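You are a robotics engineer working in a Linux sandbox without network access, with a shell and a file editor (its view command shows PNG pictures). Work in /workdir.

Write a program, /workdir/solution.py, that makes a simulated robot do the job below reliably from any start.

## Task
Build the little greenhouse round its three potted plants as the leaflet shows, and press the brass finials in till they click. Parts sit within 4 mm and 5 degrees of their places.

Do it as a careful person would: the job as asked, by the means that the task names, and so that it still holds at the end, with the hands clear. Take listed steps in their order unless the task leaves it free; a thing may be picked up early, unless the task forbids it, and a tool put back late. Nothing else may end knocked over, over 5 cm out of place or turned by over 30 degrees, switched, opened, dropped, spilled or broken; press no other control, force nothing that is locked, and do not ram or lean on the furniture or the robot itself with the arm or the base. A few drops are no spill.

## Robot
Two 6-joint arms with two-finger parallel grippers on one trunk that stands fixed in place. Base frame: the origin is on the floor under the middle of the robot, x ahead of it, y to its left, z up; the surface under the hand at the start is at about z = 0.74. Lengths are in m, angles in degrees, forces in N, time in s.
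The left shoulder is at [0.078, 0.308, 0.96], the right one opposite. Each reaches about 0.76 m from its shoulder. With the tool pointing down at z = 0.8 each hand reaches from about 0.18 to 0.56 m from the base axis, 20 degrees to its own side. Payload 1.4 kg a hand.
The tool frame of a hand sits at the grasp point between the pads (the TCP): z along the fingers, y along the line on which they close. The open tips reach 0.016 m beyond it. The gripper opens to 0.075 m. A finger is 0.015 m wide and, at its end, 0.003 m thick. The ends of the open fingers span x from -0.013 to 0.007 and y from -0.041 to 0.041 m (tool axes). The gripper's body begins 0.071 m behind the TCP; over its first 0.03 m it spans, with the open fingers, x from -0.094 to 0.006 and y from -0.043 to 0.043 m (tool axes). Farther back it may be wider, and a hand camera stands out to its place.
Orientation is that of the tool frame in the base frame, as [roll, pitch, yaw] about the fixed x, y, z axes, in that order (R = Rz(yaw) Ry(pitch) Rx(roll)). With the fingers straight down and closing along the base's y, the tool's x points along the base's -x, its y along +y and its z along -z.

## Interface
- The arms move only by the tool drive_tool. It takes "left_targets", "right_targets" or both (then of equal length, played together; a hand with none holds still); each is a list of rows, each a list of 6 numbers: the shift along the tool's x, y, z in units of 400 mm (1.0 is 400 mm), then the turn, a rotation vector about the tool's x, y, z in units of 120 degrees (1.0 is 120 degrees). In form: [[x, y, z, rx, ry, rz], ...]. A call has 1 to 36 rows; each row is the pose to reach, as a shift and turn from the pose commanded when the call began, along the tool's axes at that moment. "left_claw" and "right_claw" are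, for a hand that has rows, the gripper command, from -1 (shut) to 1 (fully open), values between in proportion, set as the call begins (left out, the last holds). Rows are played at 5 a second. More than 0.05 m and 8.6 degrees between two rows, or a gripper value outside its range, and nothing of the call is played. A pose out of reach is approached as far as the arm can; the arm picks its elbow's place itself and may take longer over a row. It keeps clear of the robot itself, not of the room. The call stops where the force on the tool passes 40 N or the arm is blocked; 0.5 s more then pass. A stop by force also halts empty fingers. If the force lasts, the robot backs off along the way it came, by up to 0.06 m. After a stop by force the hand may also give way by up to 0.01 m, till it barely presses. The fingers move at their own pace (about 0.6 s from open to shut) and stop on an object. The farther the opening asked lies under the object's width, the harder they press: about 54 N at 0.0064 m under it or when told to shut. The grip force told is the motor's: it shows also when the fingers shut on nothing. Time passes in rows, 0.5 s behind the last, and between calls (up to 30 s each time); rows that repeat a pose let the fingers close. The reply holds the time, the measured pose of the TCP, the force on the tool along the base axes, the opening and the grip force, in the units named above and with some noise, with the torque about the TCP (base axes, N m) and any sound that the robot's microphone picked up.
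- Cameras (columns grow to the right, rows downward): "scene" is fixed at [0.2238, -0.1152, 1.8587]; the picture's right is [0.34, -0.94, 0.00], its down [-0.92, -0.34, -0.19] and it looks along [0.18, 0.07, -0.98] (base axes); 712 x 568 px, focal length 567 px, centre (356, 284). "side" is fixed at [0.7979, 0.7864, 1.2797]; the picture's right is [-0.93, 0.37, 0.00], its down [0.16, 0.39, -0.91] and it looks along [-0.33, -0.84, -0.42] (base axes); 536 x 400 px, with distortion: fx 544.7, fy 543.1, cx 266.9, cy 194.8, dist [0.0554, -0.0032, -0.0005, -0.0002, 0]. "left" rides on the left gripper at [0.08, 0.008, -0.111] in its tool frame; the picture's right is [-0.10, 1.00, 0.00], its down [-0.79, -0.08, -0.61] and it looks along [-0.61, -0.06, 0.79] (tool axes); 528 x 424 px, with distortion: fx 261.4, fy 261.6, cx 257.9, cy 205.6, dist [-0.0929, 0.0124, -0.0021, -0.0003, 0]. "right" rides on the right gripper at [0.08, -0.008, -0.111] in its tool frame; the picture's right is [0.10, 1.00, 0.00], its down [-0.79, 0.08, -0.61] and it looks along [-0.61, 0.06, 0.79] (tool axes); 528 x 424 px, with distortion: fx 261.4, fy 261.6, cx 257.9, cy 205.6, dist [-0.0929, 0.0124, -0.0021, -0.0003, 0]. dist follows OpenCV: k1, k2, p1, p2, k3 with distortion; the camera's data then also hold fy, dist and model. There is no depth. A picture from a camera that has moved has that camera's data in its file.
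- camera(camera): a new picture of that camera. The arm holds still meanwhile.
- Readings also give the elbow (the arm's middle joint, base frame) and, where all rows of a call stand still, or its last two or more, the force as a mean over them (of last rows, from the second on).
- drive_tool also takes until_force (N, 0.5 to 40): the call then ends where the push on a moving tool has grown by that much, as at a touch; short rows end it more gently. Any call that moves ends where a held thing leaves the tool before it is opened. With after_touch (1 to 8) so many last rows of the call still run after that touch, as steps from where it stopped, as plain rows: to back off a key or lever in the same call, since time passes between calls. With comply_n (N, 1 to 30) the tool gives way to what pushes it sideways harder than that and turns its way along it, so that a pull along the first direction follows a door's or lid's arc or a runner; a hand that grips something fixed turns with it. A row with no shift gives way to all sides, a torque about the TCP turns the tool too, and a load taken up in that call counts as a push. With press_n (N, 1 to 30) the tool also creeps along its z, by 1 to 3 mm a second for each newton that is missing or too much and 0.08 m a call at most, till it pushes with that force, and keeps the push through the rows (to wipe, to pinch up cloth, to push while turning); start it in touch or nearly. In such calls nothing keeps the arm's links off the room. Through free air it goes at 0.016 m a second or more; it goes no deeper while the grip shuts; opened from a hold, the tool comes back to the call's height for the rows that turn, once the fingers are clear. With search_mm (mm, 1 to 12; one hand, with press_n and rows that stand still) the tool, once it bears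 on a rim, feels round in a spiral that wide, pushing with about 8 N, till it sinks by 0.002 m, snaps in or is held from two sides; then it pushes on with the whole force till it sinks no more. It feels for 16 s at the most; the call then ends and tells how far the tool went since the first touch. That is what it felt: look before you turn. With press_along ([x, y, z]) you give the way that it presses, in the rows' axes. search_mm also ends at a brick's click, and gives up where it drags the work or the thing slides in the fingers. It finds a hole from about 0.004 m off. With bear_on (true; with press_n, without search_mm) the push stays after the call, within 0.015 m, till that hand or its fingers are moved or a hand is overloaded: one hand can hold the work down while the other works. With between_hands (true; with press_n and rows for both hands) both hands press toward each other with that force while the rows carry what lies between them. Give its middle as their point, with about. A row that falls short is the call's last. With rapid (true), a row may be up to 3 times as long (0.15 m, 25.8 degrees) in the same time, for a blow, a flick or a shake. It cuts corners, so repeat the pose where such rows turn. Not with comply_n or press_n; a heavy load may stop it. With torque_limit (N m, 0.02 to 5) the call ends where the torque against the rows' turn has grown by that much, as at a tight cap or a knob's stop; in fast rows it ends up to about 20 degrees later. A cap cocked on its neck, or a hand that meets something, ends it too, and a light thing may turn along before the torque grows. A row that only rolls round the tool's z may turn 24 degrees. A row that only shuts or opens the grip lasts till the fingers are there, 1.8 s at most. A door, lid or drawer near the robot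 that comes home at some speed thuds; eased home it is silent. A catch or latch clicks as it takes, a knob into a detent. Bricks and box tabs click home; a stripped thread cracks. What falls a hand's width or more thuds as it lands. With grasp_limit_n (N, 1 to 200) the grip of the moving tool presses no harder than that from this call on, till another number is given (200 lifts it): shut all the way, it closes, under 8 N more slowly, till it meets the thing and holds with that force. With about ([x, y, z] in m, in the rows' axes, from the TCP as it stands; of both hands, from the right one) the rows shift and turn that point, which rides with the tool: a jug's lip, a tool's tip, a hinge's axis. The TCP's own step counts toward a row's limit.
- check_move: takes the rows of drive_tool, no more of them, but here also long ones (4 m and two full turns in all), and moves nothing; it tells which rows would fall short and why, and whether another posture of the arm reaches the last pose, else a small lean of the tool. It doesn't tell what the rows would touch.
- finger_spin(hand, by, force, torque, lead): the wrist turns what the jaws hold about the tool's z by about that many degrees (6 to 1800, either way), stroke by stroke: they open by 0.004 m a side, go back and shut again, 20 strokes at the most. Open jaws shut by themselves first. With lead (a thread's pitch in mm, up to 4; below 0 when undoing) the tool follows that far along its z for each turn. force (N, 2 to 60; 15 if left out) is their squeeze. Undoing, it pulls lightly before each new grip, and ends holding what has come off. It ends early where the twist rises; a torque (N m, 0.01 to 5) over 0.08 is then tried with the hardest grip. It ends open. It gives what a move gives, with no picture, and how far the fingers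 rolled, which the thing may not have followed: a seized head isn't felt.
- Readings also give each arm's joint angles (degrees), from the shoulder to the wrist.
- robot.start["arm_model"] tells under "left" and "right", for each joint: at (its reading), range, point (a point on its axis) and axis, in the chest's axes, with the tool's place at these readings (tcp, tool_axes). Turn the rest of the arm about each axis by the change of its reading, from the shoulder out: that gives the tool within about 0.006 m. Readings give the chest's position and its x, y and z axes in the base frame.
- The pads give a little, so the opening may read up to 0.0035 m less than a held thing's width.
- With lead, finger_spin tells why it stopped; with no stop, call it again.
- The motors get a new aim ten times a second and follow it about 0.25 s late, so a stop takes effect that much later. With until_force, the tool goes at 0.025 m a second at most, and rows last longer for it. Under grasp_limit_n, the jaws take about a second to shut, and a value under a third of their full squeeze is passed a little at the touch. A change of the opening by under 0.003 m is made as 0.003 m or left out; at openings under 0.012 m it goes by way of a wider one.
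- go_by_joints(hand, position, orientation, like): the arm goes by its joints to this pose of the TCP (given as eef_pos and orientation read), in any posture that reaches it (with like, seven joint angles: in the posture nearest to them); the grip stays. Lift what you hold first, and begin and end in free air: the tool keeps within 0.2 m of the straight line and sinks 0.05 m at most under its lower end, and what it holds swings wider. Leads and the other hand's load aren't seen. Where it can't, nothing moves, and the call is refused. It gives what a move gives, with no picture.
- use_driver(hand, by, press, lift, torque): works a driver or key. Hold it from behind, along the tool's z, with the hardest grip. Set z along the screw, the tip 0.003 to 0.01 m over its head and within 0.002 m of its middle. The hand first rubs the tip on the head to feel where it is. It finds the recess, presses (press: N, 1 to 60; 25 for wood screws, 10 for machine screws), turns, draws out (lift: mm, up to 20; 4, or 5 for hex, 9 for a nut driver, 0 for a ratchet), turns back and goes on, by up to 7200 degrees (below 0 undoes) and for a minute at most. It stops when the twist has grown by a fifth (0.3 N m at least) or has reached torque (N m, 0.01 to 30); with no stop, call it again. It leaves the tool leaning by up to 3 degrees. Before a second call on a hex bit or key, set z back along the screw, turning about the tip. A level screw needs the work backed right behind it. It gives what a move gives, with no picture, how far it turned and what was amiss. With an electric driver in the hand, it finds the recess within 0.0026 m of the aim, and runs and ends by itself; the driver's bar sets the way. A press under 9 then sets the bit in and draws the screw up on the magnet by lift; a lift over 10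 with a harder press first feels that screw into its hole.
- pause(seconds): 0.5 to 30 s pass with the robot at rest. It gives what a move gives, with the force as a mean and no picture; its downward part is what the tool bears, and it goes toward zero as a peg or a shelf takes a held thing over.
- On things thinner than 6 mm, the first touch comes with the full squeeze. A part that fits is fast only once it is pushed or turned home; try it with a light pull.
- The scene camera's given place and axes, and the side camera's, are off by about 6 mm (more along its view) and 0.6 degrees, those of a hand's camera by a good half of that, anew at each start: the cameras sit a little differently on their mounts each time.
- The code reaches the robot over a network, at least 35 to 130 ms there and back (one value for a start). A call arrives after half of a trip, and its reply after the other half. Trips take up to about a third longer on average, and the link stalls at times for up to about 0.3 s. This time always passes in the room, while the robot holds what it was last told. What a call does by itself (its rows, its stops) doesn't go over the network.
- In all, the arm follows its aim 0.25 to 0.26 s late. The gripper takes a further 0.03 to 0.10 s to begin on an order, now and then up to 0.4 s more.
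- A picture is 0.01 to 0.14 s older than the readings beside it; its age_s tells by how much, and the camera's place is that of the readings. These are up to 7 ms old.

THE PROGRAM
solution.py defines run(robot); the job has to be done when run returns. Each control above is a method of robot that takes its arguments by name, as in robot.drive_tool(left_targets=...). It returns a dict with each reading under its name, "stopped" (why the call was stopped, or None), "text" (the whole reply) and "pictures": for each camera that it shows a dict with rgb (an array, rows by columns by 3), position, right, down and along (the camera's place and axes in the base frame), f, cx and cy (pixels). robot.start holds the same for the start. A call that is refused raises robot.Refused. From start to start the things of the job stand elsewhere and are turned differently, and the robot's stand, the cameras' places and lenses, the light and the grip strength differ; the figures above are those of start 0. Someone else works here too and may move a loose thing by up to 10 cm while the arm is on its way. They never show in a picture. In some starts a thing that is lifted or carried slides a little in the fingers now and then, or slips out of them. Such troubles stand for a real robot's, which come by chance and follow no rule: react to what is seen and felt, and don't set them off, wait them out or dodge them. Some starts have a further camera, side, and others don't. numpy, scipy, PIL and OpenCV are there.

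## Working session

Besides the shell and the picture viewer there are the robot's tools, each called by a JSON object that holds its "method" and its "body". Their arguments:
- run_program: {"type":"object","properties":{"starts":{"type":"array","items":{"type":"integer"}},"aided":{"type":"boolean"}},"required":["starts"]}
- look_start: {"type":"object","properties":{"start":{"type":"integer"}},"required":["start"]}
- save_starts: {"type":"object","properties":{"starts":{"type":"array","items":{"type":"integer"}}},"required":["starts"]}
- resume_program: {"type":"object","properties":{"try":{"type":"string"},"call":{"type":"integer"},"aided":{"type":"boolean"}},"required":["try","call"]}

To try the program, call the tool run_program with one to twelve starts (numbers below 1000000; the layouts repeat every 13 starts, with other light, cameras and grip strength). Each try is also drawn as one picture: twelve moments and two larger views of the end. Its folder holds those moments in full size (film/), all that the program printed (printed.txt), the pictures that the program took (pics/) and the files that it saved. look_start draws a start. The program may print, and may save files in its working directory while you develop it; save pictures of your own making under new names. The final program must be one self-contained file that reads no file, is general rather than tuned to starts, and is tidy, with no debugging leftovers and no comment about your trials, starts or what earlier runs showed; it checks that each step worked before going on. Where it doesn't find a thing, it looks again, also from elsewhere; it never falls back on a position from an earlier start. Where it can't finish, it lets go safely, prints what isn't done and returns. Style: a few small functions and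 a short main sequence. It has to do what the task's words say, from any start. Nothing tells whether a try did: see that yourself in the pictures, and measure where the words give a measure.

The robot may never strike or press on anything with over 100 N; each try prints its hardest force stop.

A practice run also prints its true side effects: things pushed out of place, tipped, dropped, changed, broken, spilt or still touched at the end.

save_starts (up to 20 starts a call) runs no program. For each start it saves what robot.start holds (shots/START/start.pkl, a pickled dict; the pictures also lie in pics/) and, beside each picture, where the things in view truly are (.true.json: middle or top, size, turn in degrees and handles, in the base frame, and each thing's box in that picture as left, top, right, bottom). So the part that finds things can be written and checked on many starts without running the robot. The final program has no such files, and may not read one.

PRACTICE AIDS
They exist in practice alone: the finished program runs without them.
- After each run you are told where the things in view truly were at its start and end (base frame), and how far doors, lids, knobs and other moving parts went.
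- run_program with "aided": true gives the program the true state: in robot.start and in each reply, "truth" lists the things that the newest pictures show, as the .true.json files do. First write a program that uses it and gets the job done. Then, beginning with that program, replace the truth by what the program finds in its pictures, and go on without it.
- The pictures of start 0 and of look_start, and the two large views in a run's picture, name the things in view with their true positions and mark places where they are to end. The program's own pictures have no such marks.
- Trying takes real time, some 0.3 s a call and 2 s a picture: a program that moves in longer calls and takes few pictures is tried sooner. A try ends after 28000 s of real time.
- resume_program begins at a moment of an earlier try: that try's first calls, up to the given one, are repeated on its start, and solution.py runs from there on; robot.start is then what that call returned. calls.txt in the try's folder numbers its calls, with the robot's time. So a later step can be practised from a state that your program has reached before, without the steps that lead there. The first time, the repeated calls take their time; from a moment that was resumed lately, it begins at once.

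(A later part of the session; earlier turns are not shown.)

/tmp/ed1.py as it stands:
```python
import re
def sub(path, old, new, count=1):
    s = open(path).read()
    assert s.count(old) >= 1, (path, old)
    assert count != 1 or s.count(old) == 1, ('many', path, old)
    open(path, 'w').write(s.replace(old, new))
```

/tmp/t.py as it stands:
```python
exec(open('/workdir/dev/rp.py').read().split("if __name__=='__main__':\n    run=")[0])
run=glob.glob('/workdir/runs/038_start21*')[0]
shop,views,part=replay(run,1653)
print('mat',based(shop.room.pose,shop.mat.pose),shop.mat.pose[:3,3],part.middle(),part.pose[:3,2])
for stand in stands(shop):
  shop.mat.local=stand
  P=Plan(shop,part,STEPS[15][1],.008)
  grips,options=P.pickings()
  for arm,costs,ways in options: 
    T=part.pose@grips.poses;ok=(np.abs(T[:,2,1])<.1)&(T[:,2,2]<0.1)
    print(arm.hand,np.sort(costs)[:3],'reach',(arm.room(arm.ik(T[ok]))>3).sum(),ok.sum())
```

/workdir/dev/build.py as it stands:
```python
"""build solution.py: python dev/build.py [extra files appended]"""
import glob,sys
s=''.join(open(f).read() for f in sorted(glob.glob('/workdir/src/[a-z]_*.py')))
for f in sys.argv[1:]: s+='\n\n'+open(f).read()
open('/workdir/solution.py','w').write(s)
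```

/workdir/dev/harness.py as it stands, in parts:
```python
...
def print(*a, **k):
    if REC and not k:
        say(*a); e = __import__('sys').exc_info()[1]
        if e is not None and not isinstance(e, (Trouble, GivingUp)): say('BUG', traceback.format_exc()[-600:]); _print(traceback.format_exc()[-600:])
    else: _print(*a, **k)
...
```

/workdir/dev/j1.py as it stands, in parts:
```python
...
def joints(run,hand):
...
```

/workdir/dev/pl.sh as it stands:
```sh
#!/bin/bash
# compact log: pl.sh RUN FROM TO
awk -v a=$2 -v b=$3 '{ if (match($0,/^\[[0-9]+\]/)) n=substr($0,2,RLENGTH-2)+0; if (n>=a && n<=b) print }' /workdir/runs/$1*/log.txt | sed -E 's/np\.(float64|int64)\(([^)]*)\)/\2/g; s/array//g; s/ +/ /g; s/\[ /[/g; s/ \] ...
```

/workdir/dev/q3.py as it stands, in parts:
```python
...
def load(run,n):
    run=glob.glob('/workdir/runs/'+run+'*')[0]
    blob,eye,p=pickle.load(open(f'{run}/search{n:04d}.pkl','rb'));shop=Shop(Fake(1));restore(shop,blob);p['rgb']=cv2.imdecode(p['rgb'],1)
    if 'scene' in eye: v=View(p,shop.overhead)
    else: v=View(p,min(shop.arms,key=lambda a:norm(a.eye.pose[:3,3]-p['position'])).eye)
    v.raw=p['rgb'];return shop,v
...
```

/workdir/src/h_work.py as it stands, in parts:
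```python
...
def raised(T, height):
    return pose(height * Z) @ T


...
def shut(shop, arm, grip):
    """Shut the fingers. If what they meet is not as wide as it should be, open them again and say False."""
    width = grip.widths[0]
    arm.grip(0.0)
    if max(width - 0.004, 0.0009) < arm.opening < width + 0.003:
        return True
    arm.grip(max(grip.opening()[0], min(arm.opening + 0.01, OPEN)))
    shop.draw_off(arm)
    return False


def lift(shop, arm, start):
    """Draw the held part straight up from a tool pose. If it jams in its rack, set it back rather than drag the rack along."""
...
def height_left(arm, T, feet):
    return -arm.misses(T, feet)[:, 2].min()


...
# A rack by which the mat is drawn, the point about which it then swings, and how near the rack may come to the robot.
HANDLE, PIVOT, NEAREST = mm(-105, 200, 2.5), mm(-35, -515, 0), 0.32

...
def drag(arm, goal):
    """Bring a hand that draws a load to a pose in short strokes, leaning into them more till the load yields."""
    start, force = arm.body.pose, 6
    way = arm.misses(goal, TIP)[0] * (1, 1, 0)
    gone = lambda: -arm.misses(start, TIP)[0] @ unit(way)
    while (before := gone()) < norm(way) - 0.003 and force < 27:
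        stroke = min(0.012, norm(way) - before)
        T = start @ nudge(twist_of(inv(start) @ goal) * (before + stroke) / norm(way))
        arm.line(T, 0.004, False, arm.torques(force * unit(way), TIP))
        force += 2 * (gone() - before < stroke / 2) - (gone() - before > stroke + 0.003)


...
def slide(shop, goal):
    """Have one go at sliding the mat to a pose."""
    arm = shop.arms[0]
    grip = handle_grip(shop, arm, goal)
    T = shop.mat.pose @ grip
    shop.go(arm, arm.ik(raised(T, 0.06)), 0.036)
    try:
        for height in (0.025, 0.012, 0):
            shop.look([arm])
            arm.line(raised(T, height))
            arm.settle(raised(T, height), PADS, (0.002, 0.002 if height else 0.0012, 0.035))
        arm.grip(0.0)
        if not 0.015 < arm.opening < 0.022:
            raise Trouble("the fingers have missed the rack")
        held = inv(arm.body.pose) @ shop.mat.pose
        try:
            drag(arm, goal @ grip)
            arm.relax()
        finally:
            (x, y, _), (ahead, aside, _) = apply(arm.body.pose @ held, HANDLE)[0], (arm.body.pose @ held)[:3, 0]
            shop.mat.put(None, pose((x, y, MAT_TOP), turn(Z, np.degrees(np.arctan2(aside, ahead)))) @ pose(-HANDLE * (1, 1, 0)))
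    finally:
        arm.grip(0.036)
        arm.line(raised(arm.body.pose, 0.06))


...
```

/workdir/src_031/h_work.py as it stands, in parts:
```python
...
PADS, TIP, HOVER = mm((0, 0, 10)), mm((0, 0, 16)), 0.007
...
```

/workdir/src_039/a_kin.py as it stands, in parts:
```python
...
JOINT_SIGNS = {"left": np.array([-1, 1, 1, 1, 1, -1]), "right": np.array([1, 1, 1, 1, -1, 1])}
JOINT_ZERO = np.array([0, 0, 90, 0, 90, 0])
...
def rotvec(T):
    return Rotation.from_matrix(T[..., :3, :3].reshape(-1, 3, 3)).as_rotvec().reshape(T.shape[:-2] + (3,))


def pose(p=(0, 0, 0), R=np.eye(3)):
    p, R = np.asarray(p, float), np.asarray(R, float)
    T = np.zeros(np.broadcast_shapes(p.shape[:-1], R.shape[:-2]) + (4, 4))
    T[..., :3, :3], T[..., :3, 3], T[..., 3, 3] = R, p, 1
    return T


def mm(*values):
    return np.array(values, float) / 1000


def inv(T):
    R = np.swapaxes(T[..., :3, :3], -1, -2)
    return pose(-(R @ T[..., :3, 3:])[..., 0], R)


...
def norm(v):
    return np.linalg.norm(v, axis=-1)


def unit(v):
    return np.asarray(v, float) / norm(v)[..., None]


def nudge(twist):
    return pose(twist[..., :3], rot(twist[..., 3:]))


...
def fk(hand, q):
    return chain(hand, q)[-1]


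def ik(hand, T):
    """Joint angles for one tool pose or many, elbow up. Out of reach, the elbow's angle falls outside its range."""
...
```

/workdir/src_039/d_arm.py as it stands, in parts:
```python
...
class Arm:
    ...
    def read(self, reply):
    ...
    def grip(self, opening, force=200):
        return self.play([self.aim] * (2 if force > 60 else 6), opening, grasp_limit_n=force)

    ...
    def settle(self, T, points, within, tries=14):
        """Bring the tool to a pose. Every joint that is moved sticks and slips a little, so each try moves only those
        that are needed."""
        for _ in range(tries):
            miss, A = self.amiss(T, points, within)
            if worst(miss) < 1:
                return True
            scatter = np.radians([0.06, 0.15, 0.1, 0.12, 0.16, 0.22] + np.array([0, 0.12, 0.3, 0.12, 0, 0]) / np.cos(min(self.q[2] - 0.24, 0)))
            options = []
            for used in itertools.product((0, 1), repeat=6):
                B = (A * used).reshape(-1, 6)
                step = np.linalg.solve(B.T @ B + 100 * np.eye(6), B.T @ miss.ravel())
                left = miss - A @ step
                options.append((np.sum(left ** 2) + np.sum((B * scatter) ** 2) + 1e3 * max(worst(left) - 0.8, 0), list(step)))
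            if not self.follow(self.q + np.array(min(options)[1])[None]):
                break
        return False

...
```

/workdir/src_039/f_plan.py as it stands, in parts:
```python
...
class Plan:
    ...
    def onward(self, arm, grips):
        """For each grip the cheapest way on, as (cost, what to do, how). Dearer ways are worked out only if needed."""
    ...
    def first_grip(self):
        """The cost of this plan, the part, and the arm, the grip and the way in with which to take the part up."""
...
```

```bash
cd /workdir && cat >> /tmp/t.py <<'E'
t=time.time();c,_,arm,grip,way=P.first_grip();print(c,arm.hand,grip.widths,P.onward(arm,grip)[0][:2],time.time()-t)
E
python /tmp/t.py | tail -1; sh dev/pl.sh 039_start56 1385 1454 | cut -c1-200
```

```text
17.620104081451018 right [0.] (np.float64(13.17353816598354), 'park') 2.461854934692383
[1390] settle False 14 [0 0.7 -3.] [0.3 -0.8 -0.2] n 2.5 bend 118
[1391] grip 200 op 18.7 [-2.4 0.6 0.1 0 0.6 -0.7] q [-26. 23. 42. 14. -22. 59.]
[1392] stroke l [3.1 1.7 0.5 0.7 1.8 -0.9] left [8.5 1.2 -2.] F [-15.7 -0.3 13.9]
[1393] stroke l [0.4 0.4 -0.5 0 -0.1 0] left [10.9 1.5 -1.9] F [-14.8 -2.4 18.6]
[1394] stroke l [0.9 0.7 0.1 -0.2 -0.1 0.1] left [10.5 1. -2.] F [-17.8 -2.6 18.9]
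[1395] stroke l [0.7 0.1 0.2 0 -0.1 0.1] left [10.8 1.1 -2.4] F [-18.7 -3.6 18.3]
[1396] stroke l [0.7 0.4 0 0 -0.1 0] left [10.8 0.9 -2.4] F [-20.6 -3.4 18.7]
[1397] stroke l [1.3 -0.3 0.3 -0.1 -0.2 0] left [10.3 1.4 -2.8] F [-29.4 -1.6 19.2]
[1398] stroke l [0.6 0.1 0.1 0 -0.1 0] left [10.9 1.5 -3.1] F [-31.7 -2.5 19.2]
[1399] stroke l [0.8 0.2 0 0 -0.1 0.1] left [10.6 1.5 -3.1] F [-32. -3.1 18.5]
[1400] REPLY drive_tool stopped in row 5 (left hand): the arm was blocked; the commanded pose is now the measured one None
[1401] stroke l [-6.6 -1.7 0.2 -0.6 1.6 -0.1] left [18.1 3.4 -3.5] F [-2.4 0.4 1.6]
[1402] REPLY drive_tool stopped in row 11 (left hand): the arm was blocked; the commanded pose is now the measured one None
[1403] stroke l [75.6 18.4 6.1 4.4 -18.6 -0.6] left [-64.5 -16.8 -8.7] F [-0.2 -0.7 0.3]
[1408] refind mat [-16.7 -10.7 0 0 0 -4.8]
[1408] stock ro 0.96 ro 0.82 fi 0.28
[1408] slide ('mat at', ([39. , 5.6, -4.4]), 'handle left', ([-61.7, -13.1, 0]))
[1411] look l [-1.9 1.6 0.7] 
[1413] settle True 1 [-0.1 0.5 1.3] [0 0.1 0.1] n 0.7 bend 95
[1414] look l [-0.5 0.6 0.5] 
[1419] settle True 4 [-0.8 0 1.4] [0.5 -0.4 0.1] n 0.8 bend 95
[1420] look l [-0.9 -0.3 -0.2] 
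[1435] settle False 14 [-1.1 0.8 -2.6] [0.4 -1.1 0.6] n 2.1 bend 94
[1436] grip 200 op 18.7 [-5. -0.5 0.5 -0.2 1.3 0] q [-18. 37. 18. 32. -25. 76.]
[1437] stroke l [-4.8 -0.1 1.6 0.7 -2.9 0.5] left [-7.2 -2.3 -2.2] F [10.7 1.6 -1.2]
[1438] stroke l [-3.9 0.1 -1.9 0 0.3 -0.1] left [-7.2 -3.2 -0.5] F [15.9 3. -0.1]
[1439] stroke l [-0.6 -0.5 -0.2 -0.5 -1.2 0.3] left [-10.5 -3.5 -0.6] F [17.1 5. -1.7]
[1440] REPLY drive_tool stopped in row 7 (left hand): the arm was blocked; the commanded pose is now the measured one None
[1441] stroke l [7.5 -1. 2.4 0.4 0 -0.1] left [-18.4 -2.6 -3.] F [-0.4 0.8 -0.6]
[1442] REPLY drive_tool stopped in row 9 (left hand): the arm was blocked; the commanded pose is now the measured one None
[1443] stroke l [0.5 -0.1 0.4 0.6 1.6 -0.3] left [-11.7 -1.1 -3.] F [0.1 0.2 -1.5]
[1444] REPLY drive_tool stopped in row 8 (left hand): the arm was blocked; the commanded pose is now the measured one None
[1445] stroke l [-9.7 -0.7 -1.2 -0.8 0.3 0.6] left [-2. -0.4 -1.9] F [-1.3 -0.4 -0.9]
[1446] stroke l [-17.2 -2.7 -1.7 -0.4 1.6 0.4] left [5.6 0.4 -0.7] F [18.1 2.7 -0.8]
[1447] stroke l [-14.5 -3.8 0 0 -1.2 1.5] left [2.3 0.6 -1.7] F [19.7 2.4 0.1]
[1448] stroke l [-17.4 -4.4 0 0.1 -0.2 1.4] left [5.2 2. -2.4] F [16.9 1.8 1.8]
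[1454] refind mat [3.9 1.3 0 0 0 0.1]
[1454] stock ro 0.96 ro 0.80 fi 0.31
[1454] Not built in: finial, roof, roof.
[1454] END t=2501 real=2039 mat [4.5 -0.5 -0.1]
```

```bash
cd /workdir && sh dev/pl.sh 039_start57 1100 1140 | cut -c1-200;  sh dev/pl.sh 039_start53 1060 1090 | cut -c1-200
```

```text
[1102] look r [-0.7 0.4 -0.6] l [0 -0.1 0] roof 0.81 [1.7 0.4 0.2 -0.2 -0.2 0]
[1102] DONE roof [2.2 0.4 1.1 0 -0.2 -0.2]
[1102] move_mat (([42.8, 1. , 0 , 0 , 0 , -5.7]),)
[1107] stock 
[1107] slide ('mat at', ([-49.8, -1. , 5.7]), 'handle left', ([62.2, 12.4, 0]))
[1110] look l [0 1.1 -0.2] 
[1111] settle True 0 [1. 0.6 0.6] [0 0.1 0.1] n 0.5 bend 120
[1112] look l [0.2 0.7 -0.1] 
[1113] settle True 0 [-0.8 1. 0.1] [0.1 -0.2 -0.1] n 0.7 bend 120
[1114] look l [0.1 -0.1 0] 
[1115] settle True 0 [1.3 -0.7 0.5] [-0.3 -0.5 0] n 0.6 bend 121
[1116] grip 200 op 18.7 [1.1 -0.4 -0.2 -0.1 -0.4 0] q [-19. 20 45. 14. -22. 63.]
[1117] stroke l [2.8 2. 0.3 0.6 1. -0.6] left [9.1 0.3 -0.2] F [-14. -2.9 2.7]
[1118] stroke l [1.3 0.8 0 0 0.4 -0.2] left [10.6 0 -0.2] F [-16.8 -3.6 4.5]
[1119] stroke l [0.9 0.5 0.1 0 0.2 0] left [11. -0.2 -0.2] F [-20 -1.3 6.2]
[1120] stroke l [0.7 0.2 0.2 0 -0.1 0] left [11.3 -0.3 -0.4] F [-22.2 -2.7 5.]
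[1121] REPLY drive_tool stopped in row 4 (left hand): the arm was blocked; the commanded pose is now the measured one None
[1122] stroke l [3.7 0.1 0.1 -0.6 0 -0.4] left [8.3 -0.3 -0.6] F [-1.4 0 0.2]
[1123] REPLY drive_tool stopped in row 8 (left hand): the arm was blocked; the commanded pose is now the measured one None
[1124] stroke l [11.6 3.2 0.3 0.3 -2. -0.3] left [0.3 -2.7 -0.8] F [-0.1 -0.1 0.6]
[1125] REPLY drive_tool stopped in row 8 (left hand): the arm was blocked; the commanded pose is now the measured one None
[1126] stroke l [13.1 1.9 0.2 0.2 -0.1 -1.] left [-0.5 -2.3 -0.9] F [1.1 -0.9 1.]
[1127] REPLY drive_tool stopped in row 8 (left hand): the arm was blocked; the commanded pose is now the measured one None
[1128] stroke l [12.6 3.3 -0.2 0.2 0.2 -1.1] left [-0.1 -3.1 -0.6] F [0 -1.4 0.6]
[1129] REPLY drive_tool stopped in row 8 (left hand): the arm was blocked; the commanded pose is now the measured one None
[1130] stroke l [13.5 4. 0.3 0.2 -0.4 -1.1] left [-0.8 -4.6 -0.7] F [0.6 0 0.8]
[1135] stock 
[1136] stock 
[1136] move_mat (([-1. , -5.7, 0 , 0 , 0 , -1.]),)
[1136] The greenhouse is built.
[1136] END t=1922 real=1535 mat [-6. 5.7 1.]
[1060] look l [0.4 0.3 -0.2] 
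[1070] settle True 9 [0.5 0.4 -1.1] [-0.9 0.1 0.6] n 1.0 bend 121
[1071] grip 200 op 18.7 [0.2 0.1 0 0.3 -0.1 0] q [-19. 21. 45. 15. -21. 67.]
[1072] stroke l [3.5 1.7 0.5 -0.5 1.9 -0.4] left [8.1 2. -1.] F [-13.5 -3.7 7.7]
[1073] stroke l [1.3 0.4 -0.1 0 0.2 -0.1] left [10 2.6 -1.1] F [-19.2 -3.7 10.5]
[1074] stroke l [0.8 0.1 -0.1 -0.1 0 0] left [10.5 2.9 -1.1] F [-21.4 -5.2 11.7]
[1075] stroke l [0.8 0.1 0.2 0 0 0] left [10.4 3. -1.3] F [-23.8 -5.5 10.5]
[1076] stroke l [0.8 -0.2 0.1 0 0 -0.1] left [10.4 3.5 -1.5] F [-25.8 -5.7 11.6]
[1077] stroke l [0.7 0.5 0.1 0 -0.1 0] left [10.4 3.2 -1.6] F [-25.6 -6.7 10.6]
[1078] REPLY drive_tool stopped in row 4 (left hand): the arm was blocked; the commanded pose is now the measured one None
[1079] stroke l [21.7 5.7 0.3 0 -3.7 -0.7] left [-10.5 -2.2 -1.9] F [-0.4 0.4 0.4]
[1086] refind mat [-4. -2.7 0 0 0 -1.]
[1086] stock 
[1087] stock 
[1087] move_mat (([-6.1, -0.5, 0 , 0 , 0 , -0.4]),)
[1087] The greenhouse is built.
[1087] END t=1868 real=1578 mat [-0.9 0.5 0.4]
```

```bash
cd /workdir && cat dev/q26.py; grep -h "stroke" runs/039_start5[67]/log.txt | awk -F'[][]' '$2<400' | sed -E 's/ +/ /g' | cut -c1-120 | head -30
```

```text
exec(open('/workdir/dev/off.py').read())
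np.set_printoptions(precision=1,suppress=True,linewidth=200)
run,hand,a,b=sys.argv[1],sys.argv[2],int(sys.argv[3]),int(sys.argv[4])
L=pickle.load(open(f'/workdir/runs/{run}/log.pkl','rb'));T=None
for n,name,k,r in L:
    q=np.radians(np.delete(r[hand+"_joint angles"],2)-JOINT_ZERO)*JOINT_SIGNS[hand]
    if name=='go_by_joints' and k['hand']==hand: T=pose(np.array(k['position']),Rotation.from_euler('xyz',k['orientation'],degrees=True).as_matrix())
    elif hand+'_targets' in k and T is not None: T=T@nudge(np.array(k[hand+'_targets'][-1])*np.repeat([0.4,np.radians(120)],3))
    else: continue
    if a<=n<=b:
        extra=[l for l in r['text'].split('\n') if ':' not in l[:26]]
        print(n,name[:2],len(k.get(hand+'_targets',[])),'q',np.degrees(q),'aim-q',np.degrees(ik(hand,T)-q),'est',-np.degrees(np.r_[r.get(hand+'_mean force',r[hand+'_force']),r[hand+'_torque']]@jacobian(hand,q)/Arm.STIFFNESS))
[183] stroke l [-6.8 -0. -1.1 -0.1 -0.4 -0.5] left [-5.3 -0.8 1. ] F [12.8 -1.9 -0.7]
[184] stroke l [-0.5 -0.3 0.2 -0.1 -1.2 0.3] left [-11.5 -1. 0.7] F [13.8 0. -0.8]
[185] stroke l [-1.7 0.8 -0.7 0.1 0.2 -0.1] left [-9.9 -1.8 1.4] F [16.9 0.8 -2.3]
[186] stroke l [-0.6 0.1 -0.3 0. 0. -0.1] left [-11.1 -2. 1.7] F [18. 1.3 -3.1]
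[187] stroke l [-9.6 -1.8 0.1 -0.1 0.9 0.7] left [-2. -0.3 1.6] F [14.8 0.4 -6.2]
[188] stroke l [-6.8 -1.4 -0.1 -0.3 -0.4 0.6] left [-5.2 0.4 1.6] F [17.2 -0.5 -0.5]
[189] stroke l [-4.7 -1.3 0.2 0.1 0.1 0.5] left [-4.1 1.5 1.3] F [17.1 -1. -1.8]
[190] stroke l [-0.3 0.1 0.1 0. 0. -0. ] left [-3.8 1.4 1.3] F [17.8 -0.7 -2.2]
[191] stroke l [-2.4 -0.1 -0.1 -0.1 0.2 0. ] left [-1.4 1.4 1.4] F [18.4 -2.2 -2.3]
[207] stroke l [-6.5 1. -0.7 -0.5 -0.7 -0.3] left [-5.3 0.3 0.6] F [12.9 -2.5 -0.9]
[208] stroke l [-0.1 -0.1 0. -0. -0. -0. ] left [-5.2 0.4 0.6] F [13.2 -2.1 -2.3]
[209] stroke l [-0.1 -0.5 -0. -0. -0. -0.1] left [-5.1 0.8 0.6] F [14.7 -0.8 -3.2]
[210] stroke l [-2.1 1.2 -0.8 0.1 0.3 -0. ] left [-3. -0.4 1.5] F [16.2 -1.6 -4.1]
[226] stroke l [-6.7 1.2 -0.8 -0.7 -0.8 -0.1] left [-5.3 0.1 0.3] F [13.2 -2.7 -0.6]
[227] stroke l [-0.5 0.1 0.1 -0. -0. -0. ] left [-4.8 -0. 0.2] F [14.7 -2.4 -3.4]
[228] stroke l [-0.1 -0.4 0.1 -0. -0. -0.1] left [-4.7 0.4 0.1] F [15. -0.7 -4.7]
[229] stroke l [-1.3 0.5 -0.5 0. 0.2 -0. ] left [-3.5 -0.1 0.6] F [14.9 -1.5 -2.2]
[230] stroke l [-4. -1.2 0.7 0.2 0.7 0.4] left [ 0.6 1.2 -0.1] F [ 9.8 1.3 -2.8]
[225] stroke l [-4. -1.9 -0.6 -0.9 -1. 0.1] left [-7.9 0.1 0.5] F [12.6 0.8 -0.4]
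[226] stroke l [-1.6 -0.2 -0.4 -0.1 -0.3 0.2] left [-10.2 -0.2 0.8] F [15.9 1. -1.8]
[227] stroke l [-2.4 -0. -1. 0.1 0.3 -0.2] left [-9.3 -0.4 1.8] F [18.1 1.7 -2.5]
[228] stroke l [-9.4 -1.1 -0. 0.2 0.6 0.7] left [-2.4 0.4 1.8] F [15.5 0.4 -2.5]
[229] stroke l [-6.5 -2. -0.2 -0.3 -0.7 0.6] left [-5.4 1. 2. ] F [15.6 2. -1.8]
[230] stroke l [-7.9 -1.3 0. -0.1 0.4 0.6] left [-4. 1.4 1.9] F [16.7 1.3 -3.5]
[231] stroke l [-8.1 -1.7 0.3 -0.2 0.4 0.6] left [-3.9 1.9 1.5] F [16.3 0.2 -3.8]
[232] stroke l [-6.7 -1.5 -0.1 -0.2 -0.3 0.6] left [-5.5 2.2 1.5] F [16.3 1.6 -2.5]
[233] stroke l [-8.8 -1.4 0.1 0. 0.5 0.8] left [-3.3 2.7 1.3] F [17.3 0.7 -2.8]
[234] stroke l [-9.3 -2.4 -0. -0.1 -0.3 0.7] left [-3. 3.8 1.3] F [14.6 1.7 -0.7]
[235] stroke l [-8.9 -0.9 0.1 0.2 0.5 0.6] left [-3.5 3.4 1.1] F [15.2 1.5 -2.8]
[236] stroke l [-0.3 -0.3 0.1 -0.1 -0.1 -0.1] left [-5.5 3.3 0.9] F [18.7 1.2 -1.3]
```

```bash
cd /workdir && cat > dev/q30.py <<'E'
exec(open('/workdir/dev/off.py').read())
np.set_printoptions(precision=1,suppress=True,linewidth=200)
run,hand,a,b=sys.argv[1],sys.argv[2],int(sys.argv[3]),int(sys.argv[4])
L=pickle.load(open(f'/workdir/runs/{run}/log.pkl','rb'));T=None;t0=0
for n,name,k,r in L:
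    q=np.radians(np.delete(r[hand+"_joint angles"],2)-JOINT_ZERO)*JOINT_SIGNS[hand]
    if name=='go_by_joints' and k['hand']==hand: T=pose(np.array(k['position']),Rotation.from_euler('xyz',k['orientation'],degrees=True).as_matrix());rows=T[None]
    elif hand+'_targets' in k and T is not None: rows=T@nudge(np.array(k[hand+'_targets'])*np.repeat([0.4,np.radians(120)],3));T=rows[-1]
    else: continue
    if a<=n<=b and name!='go_by_joints':
        M=fk(hand,q);print(n,len(rows),'STOP' if r['stopped'] else '', 'dt %.1f'%(r['time']-t0),'aim-q',np.degrees(ik(hand,T)-q),'cart',(T[:3,3]-M[:3,3])*1000,'ang %.0f'%np.degrees(norm(rotvec(inv(M)@T))),'F',np.array(r[hand+'_force']))
    t0=r['time']
E
python dev/q30.py 039_start57 left 1116 1130; python dev/q30.py 039_start56 left 1396 1403;  python dev/q30.py 039_start56 left 1437 1448; python dev/q30.py 039_start57 left 225 230
```

```text
1116 2  dt 1.1 aim-q [ 0.4  0.8  0.7 -0.8  0.7  0.9] cart [-2.4  5.5 -6.3] ang 1 F [-2.  -1.4  6.9]
1117 6  dt 1.8 aim-q [ 1.9  0.9 -3.7 -7.3  1.9  3.7] cart [61.8 -1.4 15.4] ang 12 F [-14.   -2.9   2.7]
1118 4  dt 1.4 aim-q [  2.1   0.6  -4.3 -11.7   3.2   4.3] cart [85.5 -2.6 25. ] ang 17 F [-16.8  -3.6   4.5]
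1119 4  dt 1.3 aim-q [  2.3   0.4  -4.8 -15.1   4.3   4.8] cart [104.1  -2.9  34.8] ang 22 F [-20.   -1.3   6.2]
1120 4  dt 1.4 aim-q [  2.6   0.2  -5.6 -17.5   5.3   5.4] cart [120.5  -2.4  44.8] ang 26 F [-22.2  -2.7   5. ]
1121 4 STOP dt 1.8 aim-q [  2.4  -0.4  -5.6 -20.3   6.8   5. ] cart [132.1  -1.3  55.4] ang 29 F [-0.9 -0.8  3. ]
1123 8 STOP dt 2.6 aim-q [  2.2  -0.6  -6.2 -21.3   8.4   4.9] cart [139.8   2.2  66.9] ang 31 F [ 0.  -1.6  2.5]
1125 8 STOP dt 2.7 aim-q [  2.3  -0.7  -6.1 -19.6   6.5   5.2] cart [132.1   2.4  62.3] ang 29 F [ 0.3 -1.3  2.6]
1127 8 STOP dt 2.7 aim-q [  2.3  -0.8  -6.  -20.    6.1   5.2] cart [133.    3.4  63. ] ang 29 F [ 0.6 -1.3  2.6]
1129 8 STOP dt 2.6 aim-q [  2.2  -0.6  -6.3 -19.7   5.4   5.1] cart [132.5   3.5  63.7] ang 29 F [ 0.4 -1.1  4. ]
1396 5  dt 1.5 aim-q [  3.4   2.3  -2.5 -21.8  10.8   6.7] cart [119.5   9.5  19.5] ang 27 F [-20.6  -3.4  18.7]
1397 5  dt 1.6 aim-q [  3.8   2.2  -5.4 -24.   12.2   7.3] cart [149.1   5.8  40.7] ang 33 F [-29.4  -1.6  19.2]
1398 5  dt 1.6 aim-q [  4.1   2.1  -6.  -26.1  13.4   8. ] cart [162.5   8.4  50.7] ang 36 F [-31.7  -2.5  19.2]
1399 5  dt 1.6 aim-q [  4.4   1.9  -6.6 -28.4  14.7   8.6] cart [176.2  10.3  62.4] ang 39 F [-32.   -3.1  18.5]
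1400 5 STOP dt 1.4 aim-q [  5.2   2.   -7.3 -31.6  16.9   9.5] cart [195.5  16.3  72.9] ang 44 F [-2.2 -1.   5.2]
1402 11 STOP dt 3.3 aim-q [  2.1  -1.2  -4.1 -20.6   7.9   2.5] cart [113.4  -1.3  77.5] ang 28 F [-1.  -0.4  3.3]
1437 6  dt 1.8 aim-q [-1.6 -0.5  2.3  6.9 -1.8 -2.7] cart [-49.7   0.9  -3.5] ang 10 F [10.7  1.6 -1.2]
1438 6  dt 1.7 aim-q [-2.2  0.4  3.3 12.3 -6.2 -3.8] cart [-87.   -1.6  -3.7] ang 19 F [15.9  3.  -0.1]
1439 4  dt 1.4 aim-q [-2.7 -0.3  3.4 12.7 -7.  -4.7] cart [-90.2  -6.3  -1. ] ang 19 F [17.1  5.  -1.7]
1440 7 STOP dt 2.5 aim-q [-3.4  4.5  4.2 16.7 -8.7 -5.4] cart [-128.7   -0.3  -16.9] ang 29 F [ 0.1  0.2 -1.9]
1442 9 STOP dt 2.8 aim-q [ -3.    4.7   4.7  17.9 -10.   -5. ] cart [-136.1    0.7  -12.8] ang 31 F [ 0.3 -0.2 -3.3]
1444 8 STOP dt 2.7 aim-q [ -2.9   0.9   4.6  19.  -10.2  -4.3] cart [-126.8   -1.6    5.2] ang 28 F [-0.5 -0.1 -1.6]
1446 8  dt 2.1 aim-q [-2.9  0.6  4.8 17.5 -9.2 -4.7] cart [-120.8    1.6    5.4] ang 27 F [18.1  2.7 -0.8]
1447 5  dt 1.6 aim-q [-2.9  0.4  4.9 16.1 -5.4 -4.6] cart [-113.3   14.5   -2.1] ang 24 F [19.7  2.4  0.1]
1448 5  dt 1.6 aim-q [-2.6  0.7  4.7 15.6 -5.7 -4.1] cart [-109.9   18.1   -4.4] ang 24 F [16.9  1.8  1.8]
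225 5  dt 1.5 aim-q [-1.6 -0.5  2.5  7.6 -3.6 -3.7] cart [-53.8   3.6  -2.6] ang 11 F [12.6  0.8 -0.4]
226 4  dt 1.4 aim-q [-1.9 -0.5  3.3 12.1 -3.6 -4.5] cart [-76.6  13.2   0.1] ang 16 F [15.9  1.  -1.8]
227 4  dt 1.4 aim-q [-2.2 -0.5  3.8 14.3 -4.8 -5.2] cart [-90.7  15.4   2. ] ang 19 F [18.1  1.7 -2.5]
228 4  dt 1.3 aim-q [-1.8  0.3  3.4 16.6 -5.9 -4.6] cart [-98.2  19.6   3.9] ang 21 F [15.5  0.4 -2.5]
229 5  dt 1.7 aim-q [-2.   0.3  3.3 15.4 -6.2 -4.9] cart [-94.5  17.2   1.6] ang 20 F [15.6  2.  -1.8]
230 5  dt 1.6 aim-q [-2.   0.2  3.4 16.6 -6.  -4.7] cart [-98.9  21.8   4.5] ang 22 F [16.7  1.3 -3.5]
```

```bash
cd /workdir && python - <<'E'
exec(open('/tmp/ed1.py').read())
sub('src/d_arm.py','''        that are needed."""
        for _ in range(tries):''','''        that are needed. If the tool is held up, that is not put down to the joints."""
        lag = self.lag.copy()
        for _ in range(tries):''')
sub('src/d_arm.py','''                break
        return False

    def torques''','''                break
        self.lag = lag
        return False

    def torques''')
sub('src/h_work.py','mm(-105, 200, 2.5)','mm(-105, 200, 3.5)')
sub('src/h_work.py','''    """Bring a hand that draws a load to a pose in short strokes, leaning into them more till the load yields."""''','''    """Bring a hand that draws a load to a pose in short strokes, easing its weight and leaning in more till it yields."""''')
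sub('src/h_work.py','and force < 27:','and force < 21:')
sub('src/h_work.py','arm.torques(force * unit(way), TIP))','arm.torques(force * unit(way) + 4 * Z, TIP))')
sub('src/h_work.py','''            arm.settle(raised(T, height), PADS, (0.002, 0.002 if height else 0.0012, 0.035))
''','''            arm.settle(raised(T, height), PADS, (0.002, 0.002 if height else 0.0015, 0.035), 6)
''')
sub('src/h_work.py','''            drag(arm, goal @ grip)
''','''            drag(arm, raised(goal @ grip, height_left(arm, T, TIP)))
''')
sub('src/h_work.py','''        held = inv(arm.body.pose) @ shop.mat.pose
        try:
''','''        held, goal = inv(arm.body.pose) @ shop.mat.pose, raised(goal, height_left(arm, T, TIP))
        try:
''')
sub('src/h_work.py','''            drag(arm, raised(goal @ grip, height_left(arm, T, TIP)))
''','''            drag(arm, goal @ grip)
''')
E
sh dev/pl.sh 039_start52 285 356 | cut -c1-190
```

```text
[287] look r [0.2 0 -0.4] l [-0.2 0.1 -0.3] post 0.80 [0.1 0.1 0 0 -0.1 0]
[291] look r [-0.5 -0.3 0] l [0.1 0 0] post 0.86 [0 -0.2 0.2 0 0.1 0]
[291] DONE post [-0.2 0 0.2 0.1 0 0]
[291] === 4 post t=541 real=405
[297] stock ea 0.86 ri 0.84 ro 0.97 ro 0.99 fi 0.43 fi 0.39
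[297] pick cost 3.8
[297] take ('post', 'left', 'at', ([-20.5, 365.3, 1.4]), 'tilt', 45.0, 'w', 18.0, ([-2.1, 0 , 77.1]))
[298] A setback: no clear way for the left arm.
[301] stock ea 0.86 ri 0.83 ro 0.97 ro 0.99 fi 0.43 fi 0.40
[301] pick cost 3.8
[301] take ('post', 'left', 'at', ([-20.5, 365.3, 1.4]), 'tilt', 45.0, 'w', 18.0, ([0 , 2.1, 77.1]))
[304] look l [0.4 1.3 0] post 0.74 [0 0.1 -0.1 -0.1 0 0]
[306] look l [-0.5 0.4 -0.1] post 0.76 [0 0.1 0 -0.1 0 0]
[308] look l [0 0.1 -0.1] post 0.78 [0 0.1 0 -0.2 0 0]
[308] settle True 0 [0.2 -0.4 0.5] [-0.1 -0.1 -0.2] n 0.1 bend 112
[309] settle True 0 [-0.1 0.3 0.3] [0 0 0] n 0.3 bend 113
[310] grip 200 op 17.1 [0.2 -0.2 -0.1 -0.1 0 0.1] q [5. 17. 37. 31. -45. 82.]
[311] set_in_place ('left', 'opening', 17.1, 'tilt', 45.0, 'drop', 0.0)
[313] blur [0.55, 0.67, 0.87] 0.7s
[317] look l [-0.1 0.6 -2.4] r [-0.9 0.6 0.6] post 0.75 [-0.3 -0.2 0 0.5 0.1 -0.4]
[320] settle True 3 [-0.5 0 0.2] [-0.2 0 0.2] n 0.8 bend 41
[322] look l [0.3 0.7 -1.8] r [0.1 0.1 0.1] post 0.70 [-0.1 0 0 0 0 -0.2]
[330] settle True 8 [0 -0.5 2.6] [-0.3 -0.3 0.2] n 0.9 bend 41
[331] dip 9.4 [-0.2 0 -1.8] F [-1. 0.8 1.5]
[332] dip 9.6 [-0.1 0.4 -2.1] F [0.2 1. 1.3]
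[333] dip 10.6 [-0.1 0.2 -0.8] F [-0.7 0.9 3.3]
[334] dip 13.8 [-0.3 0 -0.4] F [-1.8 2.4 2.7]
[335] push 4.5 [-0.1 0.4 -1.4 0.1 0.1 0] F [-0.6 2.1 6.1] op 17.1
[339] push 4.5 [-0.7 0 -0.3 0.1 0.1 0] F [0.8 -1. 6.8] op 17.1
[341] push 9.0 [-0.1 0.6 -1.1 0.1 0.1 0.1] F [1. -0.2 10.6] op 17.1
[342] sink True 8 [[-0.4, 3.0, -1.3]] F [0 -0.2 4.7]
[345] push 4.5 [0.5 0.3 -1.2 0.1 0.1 0.1] F [-0.9 1.4 7.5] op 17.1
[347] push 9.0 [-0.5 0.3 -1.3 0.1 0.2 0.1] F [1.3 -1.9 13.8] op 17.1
[348] sink False 6 [[-3.4, 4.3, -12.0]] F [-1.1 0.2 5.]
[350] look l [3. 0.5 4.4] r [-0.3 0.6 -0.2] post 0.69 [-0.1 0 0 -0.1 0.1 0.1]
[352] grip 200 op 17.1 [-0.1 0.2 0.1 0 0 0] q [-50 59. -36. 24. -20 21.]
[352] A setback: the post does not go in.
[352] set_in_place ('left', 'opening', 17.1, 'tilt', 46.0, 'drop', 0.0)
[354] blur [0.54, 0.67, 0.88] 0.7s
```

```bash
cd /workdir && cp -r src src_040 && python dev/build.py dev/harness.py && cat dev/cfg.json && python -c "import ast;ast.parse(open('solution.py').read())"
```

```text
{}
```

{"method": "run_program", "body": {"starts": [69,58,63,54]}}

```text
start 69: the program ran to its end; ended at 1752 s after 994 calls; force stops 0; side effects: none; picture: runs/040_start69/film.png
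truly, at the start (base frame, m): small aloe pot middle [0.358, -0.1, 0.778], turned -91.0 degrees; small moss pot middle [0.226, -0.097, 0.769], turned -84.0 degrees; small houseleek pot middle [0.248, 0.111, 0.778], turned 76.0 degrees; corner post middle [0.56, 0.3, 0.816], turned -90.0 degrees; corner post middle [0.5, 0.3, 0.816], turned -90.0 degrees; corner post middle [0.44, 0.3, 0.816], turned -90.0 degrees; corner post middle [0.38, 0.3, 0.816], turned -90.0 degrees; wide pane middle [0.57, 0.16, 0.798], turned -90.0 degrees; narrow pane middle [0.466, 0.16, 0.798], turned -90.0 degrees; wide pane middle [0.518, 0.16, 0.798], turned -90.0 degrees; narrow pane middle [0.414, 0.16, 0.798], turned -90.0 degrees; eaves frame middle [0.525, -0.32, 0.755], turned -90.0 degrees; ridge bar middle [0.347, -0.425, 0.758], turned 0.0 degrees; gable middle [0.355, 0.16, 0.776], turned -90.0 degrees; roof pane middle [0.42, -0.281, 0.758], turned 86.0 degrees; gable middle [0.295, 0.16, 0.776], turned -90.0 degrees
truly, at the end (base frame, m): small aloe pot middle [0.453, -0.01, 0.799], turned 0.0 degrees; small moss pot middle [0.451, -0.058, 0.799], turned 66.0 degrees; small houseleek pot middle [0.454, -0.109, 0.799], turned -74.0 degrees; corner post middle [0.406, 0.021, 0.82], turned -179.0 degrees; corner post middle [0.498, 0.021, 0.82], turned 91.0 degrees; corner post middle [0.5, -0.138, 0.82], turned -90.0 degrees; corner post middle [0.408, -0.139, 0.82], turned -89.0 degrees; wide pane middle [0.407, -0.059, 0.819], turned -89.0 degrees; narrow pane middle [0.451, 0.021, 0.819], turned 0.0 degrees; wide pane middle [0.499, -0.058, 0.819], turned -89.0 degrees; narrow pane middle [0.454, -0.139, 0.819], turned -179.0 degrees; eaves frame middle [0.453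, -0.059, 0.876], turned 91.0 degrees; ridge bar middle [0.453, -0.06, 0.921], turned 90.0 degrees; gable middle [0.453, 0.007, 0.899], turned -179.0 degrees; roof pane middle [0.493, -0.058, 0.916], turned 91.0 degrees; gable middle [0.454, -0.125, 0.899], turned -179.0 degrees
[987] REPLY drive_tool stopped in row 4 (left hand): the arm was blocked; the commanded pose is now the measured one None
[994] The greenhouse is built.
[994] END t=1749 real=1543 mat [-7.1  6.8  0.5]

start 58: the program ran to its end; ended at 1914 s after 1073 calls; force stops 0; side effects: none; picture: runs/040_start58/film.png
truly, at the start (base frame, m): small aloe pot middle [0.4, -0.362, 0.778], turned 67.0 degrees; small moss pot middle [0.421, 0.039, 0.778], turned -159.0 degrees; small houseleek pot middle [0.328, -0.014, 0.769], turned -11.0 degrees; corner post middle [0.66, 0.35, 0.816], turned -90.0 degrees; corner post middle [0.6, 0.35, 0.816], turned -90.0 degrees; corner post middle [0.54, 0.35, 0.816], turned -90.0 degrees; corner post middle [0.48, 0.35, 0.816], turned -90.0 degrees; wide pane middle [0.67, 0.21, 0.798], turned -90.0 degrees; narrow pane middle [0.566, 0.21, 0.798], turned -90.0 degrees; wide pane middle [0.618, 0.21, 0.798], turned -90.0 degrees; narrow pane middle [0.514, 0.21, 0.798], turned -90.0 degrees; eaves frame middle [0.625, -0.27, 0.755], turned -90.0 degrees; ridge bar middle [0.472, -0.414, 0.758], turned -2.0 degrees; gable middle [0.455, 0.21, 0.776], turned -90.0 degrees; roof pane middle [0.495, -0.24, 0.758], turned -90.0 degrees; gable middle [0.395, 0.21, 0.776], turned -90.0 degrees
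truly, at the end (base frame, m): small aloe pot middle [0.556, 0.031, 0.799], turned -127.0 degrees; small moss pot middle [0.554, -0.02, 0.799], turned -128.0 degrees; small houseleek pot middle [0.555, -0.066, 0.799], turned -98.0 degrees; corner post middle [0.509, 0.061, 0.82], turned 1.0 degrees; corner post middle [0.601, 0.062, 0.82], turned 1.0 degrees; corner post middle [0.511, -0.099, 0.82], turned -89.0 degrees; corner post middle [0.603, -0.098, 0.82], turned -89.0 degrees; wide pane middle [0.602, -0.017, 0.819], turned -89.0 degrees; narrow pane middle [0.556, -0.098, 0.819], turned -179.0 degrees; wide pane middle [0.51, -0.019, 0.819], turned -89.0 degrees; narrow pane middle [0.554, 0.061, 0.819], turned 1.0 degrees; eaves frame middle [0.556, -0.019, 0.876], turned -89.0 degrees; ridge bar middle [0.556, -0.019, 0.921], turned -89.0 degrees; gable middle [0.558, -0.085, 0.899], turned -179.0 degrees; roof pane middle [0.517, -0.019, 0.916], turned -89.0 degrees; gable middle [0.555, 0.047, 0.899], turned 1.0 degrees
[1034] REPLY drive_tool stopped in row 4 (left hand): the arm was blocked; the commanded pose is now the measured one None
[1036] REPLY drive_tool stopped in row 8 (left hand): the arm was blocked; the commanded pose is now the measured one None
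[1038] REPLY drive_tool stopped in row 8 (left hand): the arm was blocked; the commanded pose is now the measured one None
[1040] REPLY drive_tool stopped in row 8 (left hand): the arm was blocked; the commanded pose is now the measured one None
[1073] The greenhouse is built.
[1073] END t=1912 real=1718 mat [-4.4 -3.9  0.7]

start 63: the program ran to its end; ended at 1867 s after 1065 calls; force stops 0; side effects: none; picture: runs/040_start63/film.png
truly, at the start (base frame, m): small aloe pot middle [0.305, -0.068, 0.778], turned 89.0 degrees; small moss pot middle [0.297, 0.225, 0.778], turned -98.0 degrees; small houseleek pot middle [0.389, -0.007, 0.778], turned 7.0 degrees; corner post middle [0.61, 0.4, 0.816], turned -90.0 degrees; corner post middle [0.55, 0.4, 0.816], turned -90.0 degrees; corner post middle [0.49, 0.4, 0.816], turned -90.0 degrees; corner post middle [0.43, 0.4, 0.816], turned -90.0 degrees; wide pane middle [0.62, 0.26, 0.798], turned -90.0 degrees; narrow pane middle [0.516, 0.26, 0.798], turned -90.0 degrees; wide pane middle [0.568, 0.26, 0.798], turned -90.0 degrees; narrow pane middle [0.464, 0.26, 0.798], turned -90.0 degrees; eaves frame middle [0.575, -0.22, 0.755], turned -90.0 degrees; ridge bar middle [0.336, -0.314, 0.758], turned -5.0 degrees; gable middle [0.405, 0.26, 0.776], turned -90.0 degrees; roof pane middle [0.445, -0.19, 0.758], turned -90.0 degrees; gable middle [0.345, 0.26, 0.776], turned -90.0 degrees
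truly, at the end (base frame, m): small aloe pot middle [0.497, 0.091, 0.799], turned 76.0 degrees; small moss pot middle [0.5, 0.044, 0.799], turned -37.0 degrees; small houseleek pot middle [0.501, -0.004, 0.799], turned 7.0 degrees; corner post middle [0.452, 0.123, 0.82], turned 91.0 degrees; corner post middle [0.547, -0.036, 0.82], turned 1.0 degrees; corner post middle [0.545, 0.124, 0.82], turned -89.0 degrees; corner post middle [0.455, -0.037, 0.82], turned -89.0 degrees; wide pane middle [0.453, 0.043, 0.819], turned -89.0 degrees; narrow pane middle [0.501, -0.036, 0.819], turned 1.0 degrees; wide pane middle [0.546, 0.045, 0.819], turned -89.0 degrees; narrow pane middle [0.499, 0.123, 0.819], turned 1.0 degrees; eaves frame middle [0.5, 0.043, 0.876], turned -89.0 degrees; ridge bar middle [0.5, 0.043, 0.921], turned -89.0 degrees; gable middle [0.5, 0.109, 0.899], turned 1.0 degrees; roof pane middle [0.461, 0.044, 0.916], turned -89.0 degrees; gable middle [0.502, -0.022, 0.899], turned 1.0 degrees
[876] REPLY drive_tool stopped in row 4 (left hand): the arm was blocked; the commanded pose is now the measured one None
[1065] The greenhouse is built.
[1065] END t=1867 real=1620 mat [-9.6  8.8  0.9]

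start 54: the program ran to its end; ended at 2018 s after 1124 calls; force stops 0; side effects: none; picture: runs/040_start54/film.png
truly, at the start (base frame, m): small aloe pot middle [0.392, -0.155, 0.778], turned -53.0 degrees; small moss pot middle [0.378, -0.072, 0.778], turned 31.0 degrees; small houseleek pot middle [0.297, -0.145, 0.778], turned -144.0 degrees; corner post middle [0.61, 0.25, 0.816], turned -90.0 degrees; corner post middle [0.55, 0.25, 0.816], turned -90.0 degrees; corner post middle [0.49, 0.25, 0.816], turned -90.0 degrees; corner post middle [0.43, 0.25, 0.816], turned -90.0 degrees; wide pane middle [0.62, 0.11, 0.798], turned -90.0 degrees; narrow pane middle [0.516, 0.11, 0.798], turned -90.0 degrees; wide pane middle [0.568, 0.11, 0.798], turned -90.0 degrees; narrow pane middle [0.464, 0.11, 0.798], turned -90.0 degrees; eaves frame middle [0.651, -0.421, 0.755], turned -10.0 degrees; ridge bar middle [0.276, -0.294, 0.749], turned 96.0 degrees; gable middle [0.405, 0.11, 0.776], turned -90.0 degrees; roof pane middle [0.492, -0.321, 0.758], turned 81.0 degrees; gable middle [0.345, 0.11, 0.776], turned -90.0 degrees
truly, at the end (base frame, m): small aloe pot middle [0.501, -0.059, 0.799], turned 6.0 degrees; small moss pot middle [0.5, -0.106, 0.799], turned -59.0 degrees; small houseleek pot middle [0.501, -0.155, 0.799], turned -158.0 degrees; corner post middle [0.455, -0.027, 0.82], turned -179.0 degrees; corner post middle [0.457, -0.187, 0.82], turned -89.0 degrees; corner post middle [0.547, -0.026, 0.82], turned -89.0 degrees; corner post middle [0.549, -0.186, 0.82], turned -90.0 degrees; wide pane middle [0.456, -0.108, 0.819], turned -89.0 degrees; narrow pane middle [0.5, -0.027, 0.819], turned 1.0 degrees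; wide pane middle [0.548, -0.106, 0.819], turned -89.0 degrees; narrow pane middle [0.502, -0.186, 0.819], turned -179.0 degrees; eaves frame middle [0.502, -0.106, 0.876], turned 91.0 degrees; ridge bar middle [0.502, -0.106, 0.921], turned -89.0 degrees; gable middle [0.503, -0.172, 0.899], turned -179.0 degrees; roof pane middle [0.463, -0.106, 0.916], turned 91.0 degrees; gable middle [0.501, -0.04, 0.899], turned -179.0 degrees
[1050] review roof
[1118] review roof
[1124] The greenhouse is built.
[1124] END t=2018 real=1694 mat [-7.7  9.5  0.4]
```

View /workdir/runs/040_start63/film.png

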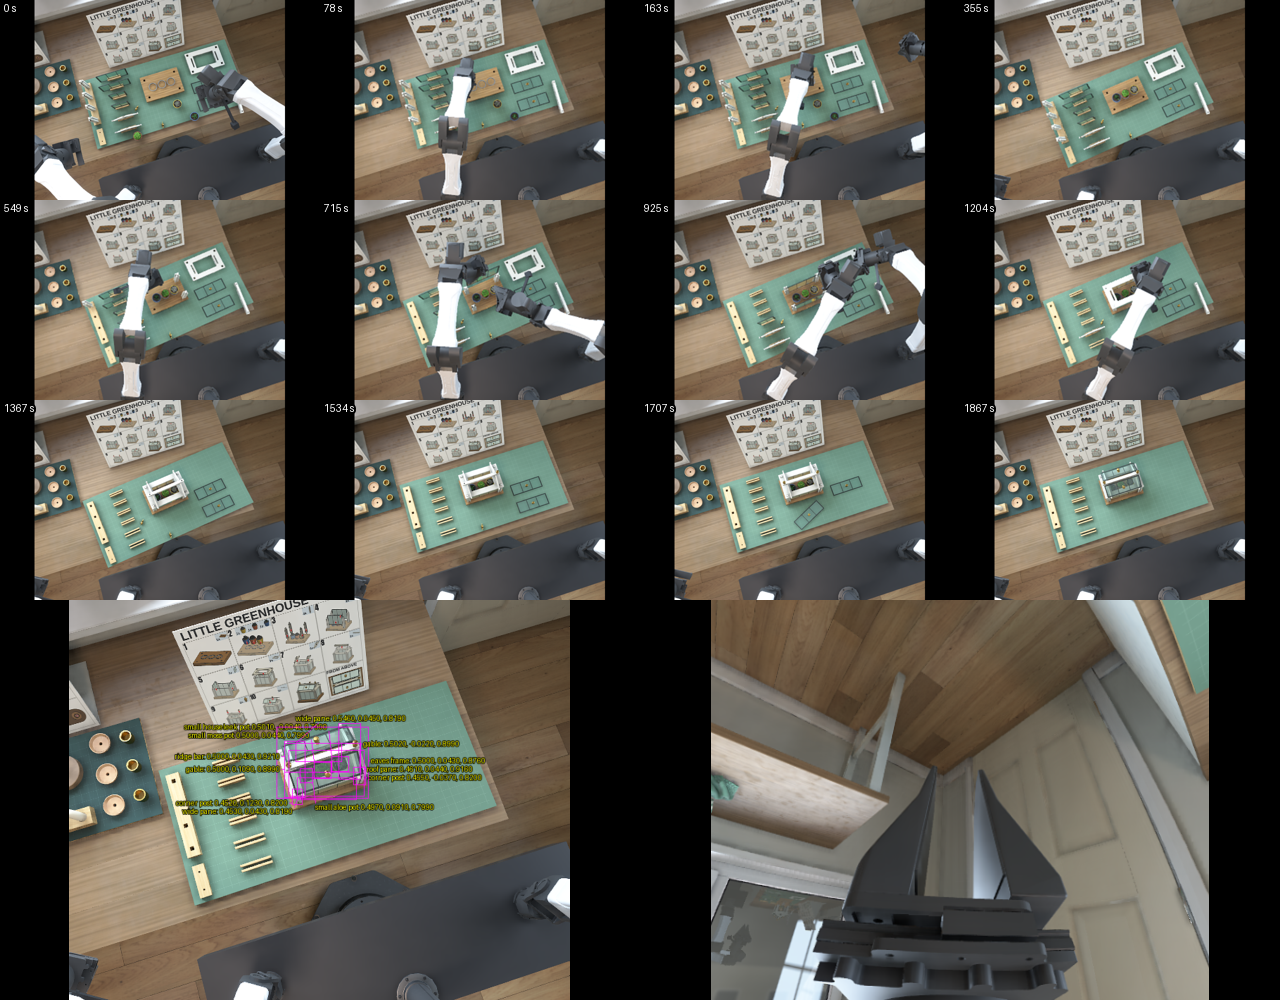

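```bash
cd /workdir; ls runs/040_start63/film | tail -5; ls runs/040_start63 | grep -v "^look\|^step\|^search"; for s in 69 58 63 54; do echo "== $s"; grep -h "setback\|BUG\|snap\|=== 1[5-8]" runs/040_start$s/log.txt | cut -c1-120; done
```

```text
07_1204s.png
08_1367s.png
09_1534s.png
10_1707s.png
11_1867s.png
calls.txt
film
film.png
log.pkl
log.txt
pics
printed.txt
solution.py
== 69
[771] === 15 finial t=1320 real=1153
[822] REPLY drive_tool None snap
[824] === 16 finial t=1425 real=1243
[877] REPLY drive_tool None snap
[881] === 17 roof t=1535 real=1334
[924] === 18 roof t=1619 real=1419
== 58
[813] === 15 finial t=1403 real=1229
[867] REPLY drive_tool None snap
[871] === 16 finial t=1533 real=1340
[925] REPLY drive_tool None snap
[929] === 17 roof t=1642 real=1441
[974] === 18 roof t=1722 real=1513
== 63
[789] === 15 finial t=1352 real=1157
[853] REPLY drive_tool None snap
[857] === 16 finial t=1476 real=1267
[948] REPLY drive_tool None snap
[950] === 17 roof t=1647 real=1429
[1019] === 18 roof t=1775 real=1541
== 54
[874] === 15 finial t=1506 real=1244
[932] REPLY drive_tool None snap
[934] === 16 finial t=1640 real=1353
[998] REPLY drive_tool None snap
[1000] === 17 roof t=1778 real=1463
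[1043] === 18 roof t=1853 real=1535
```

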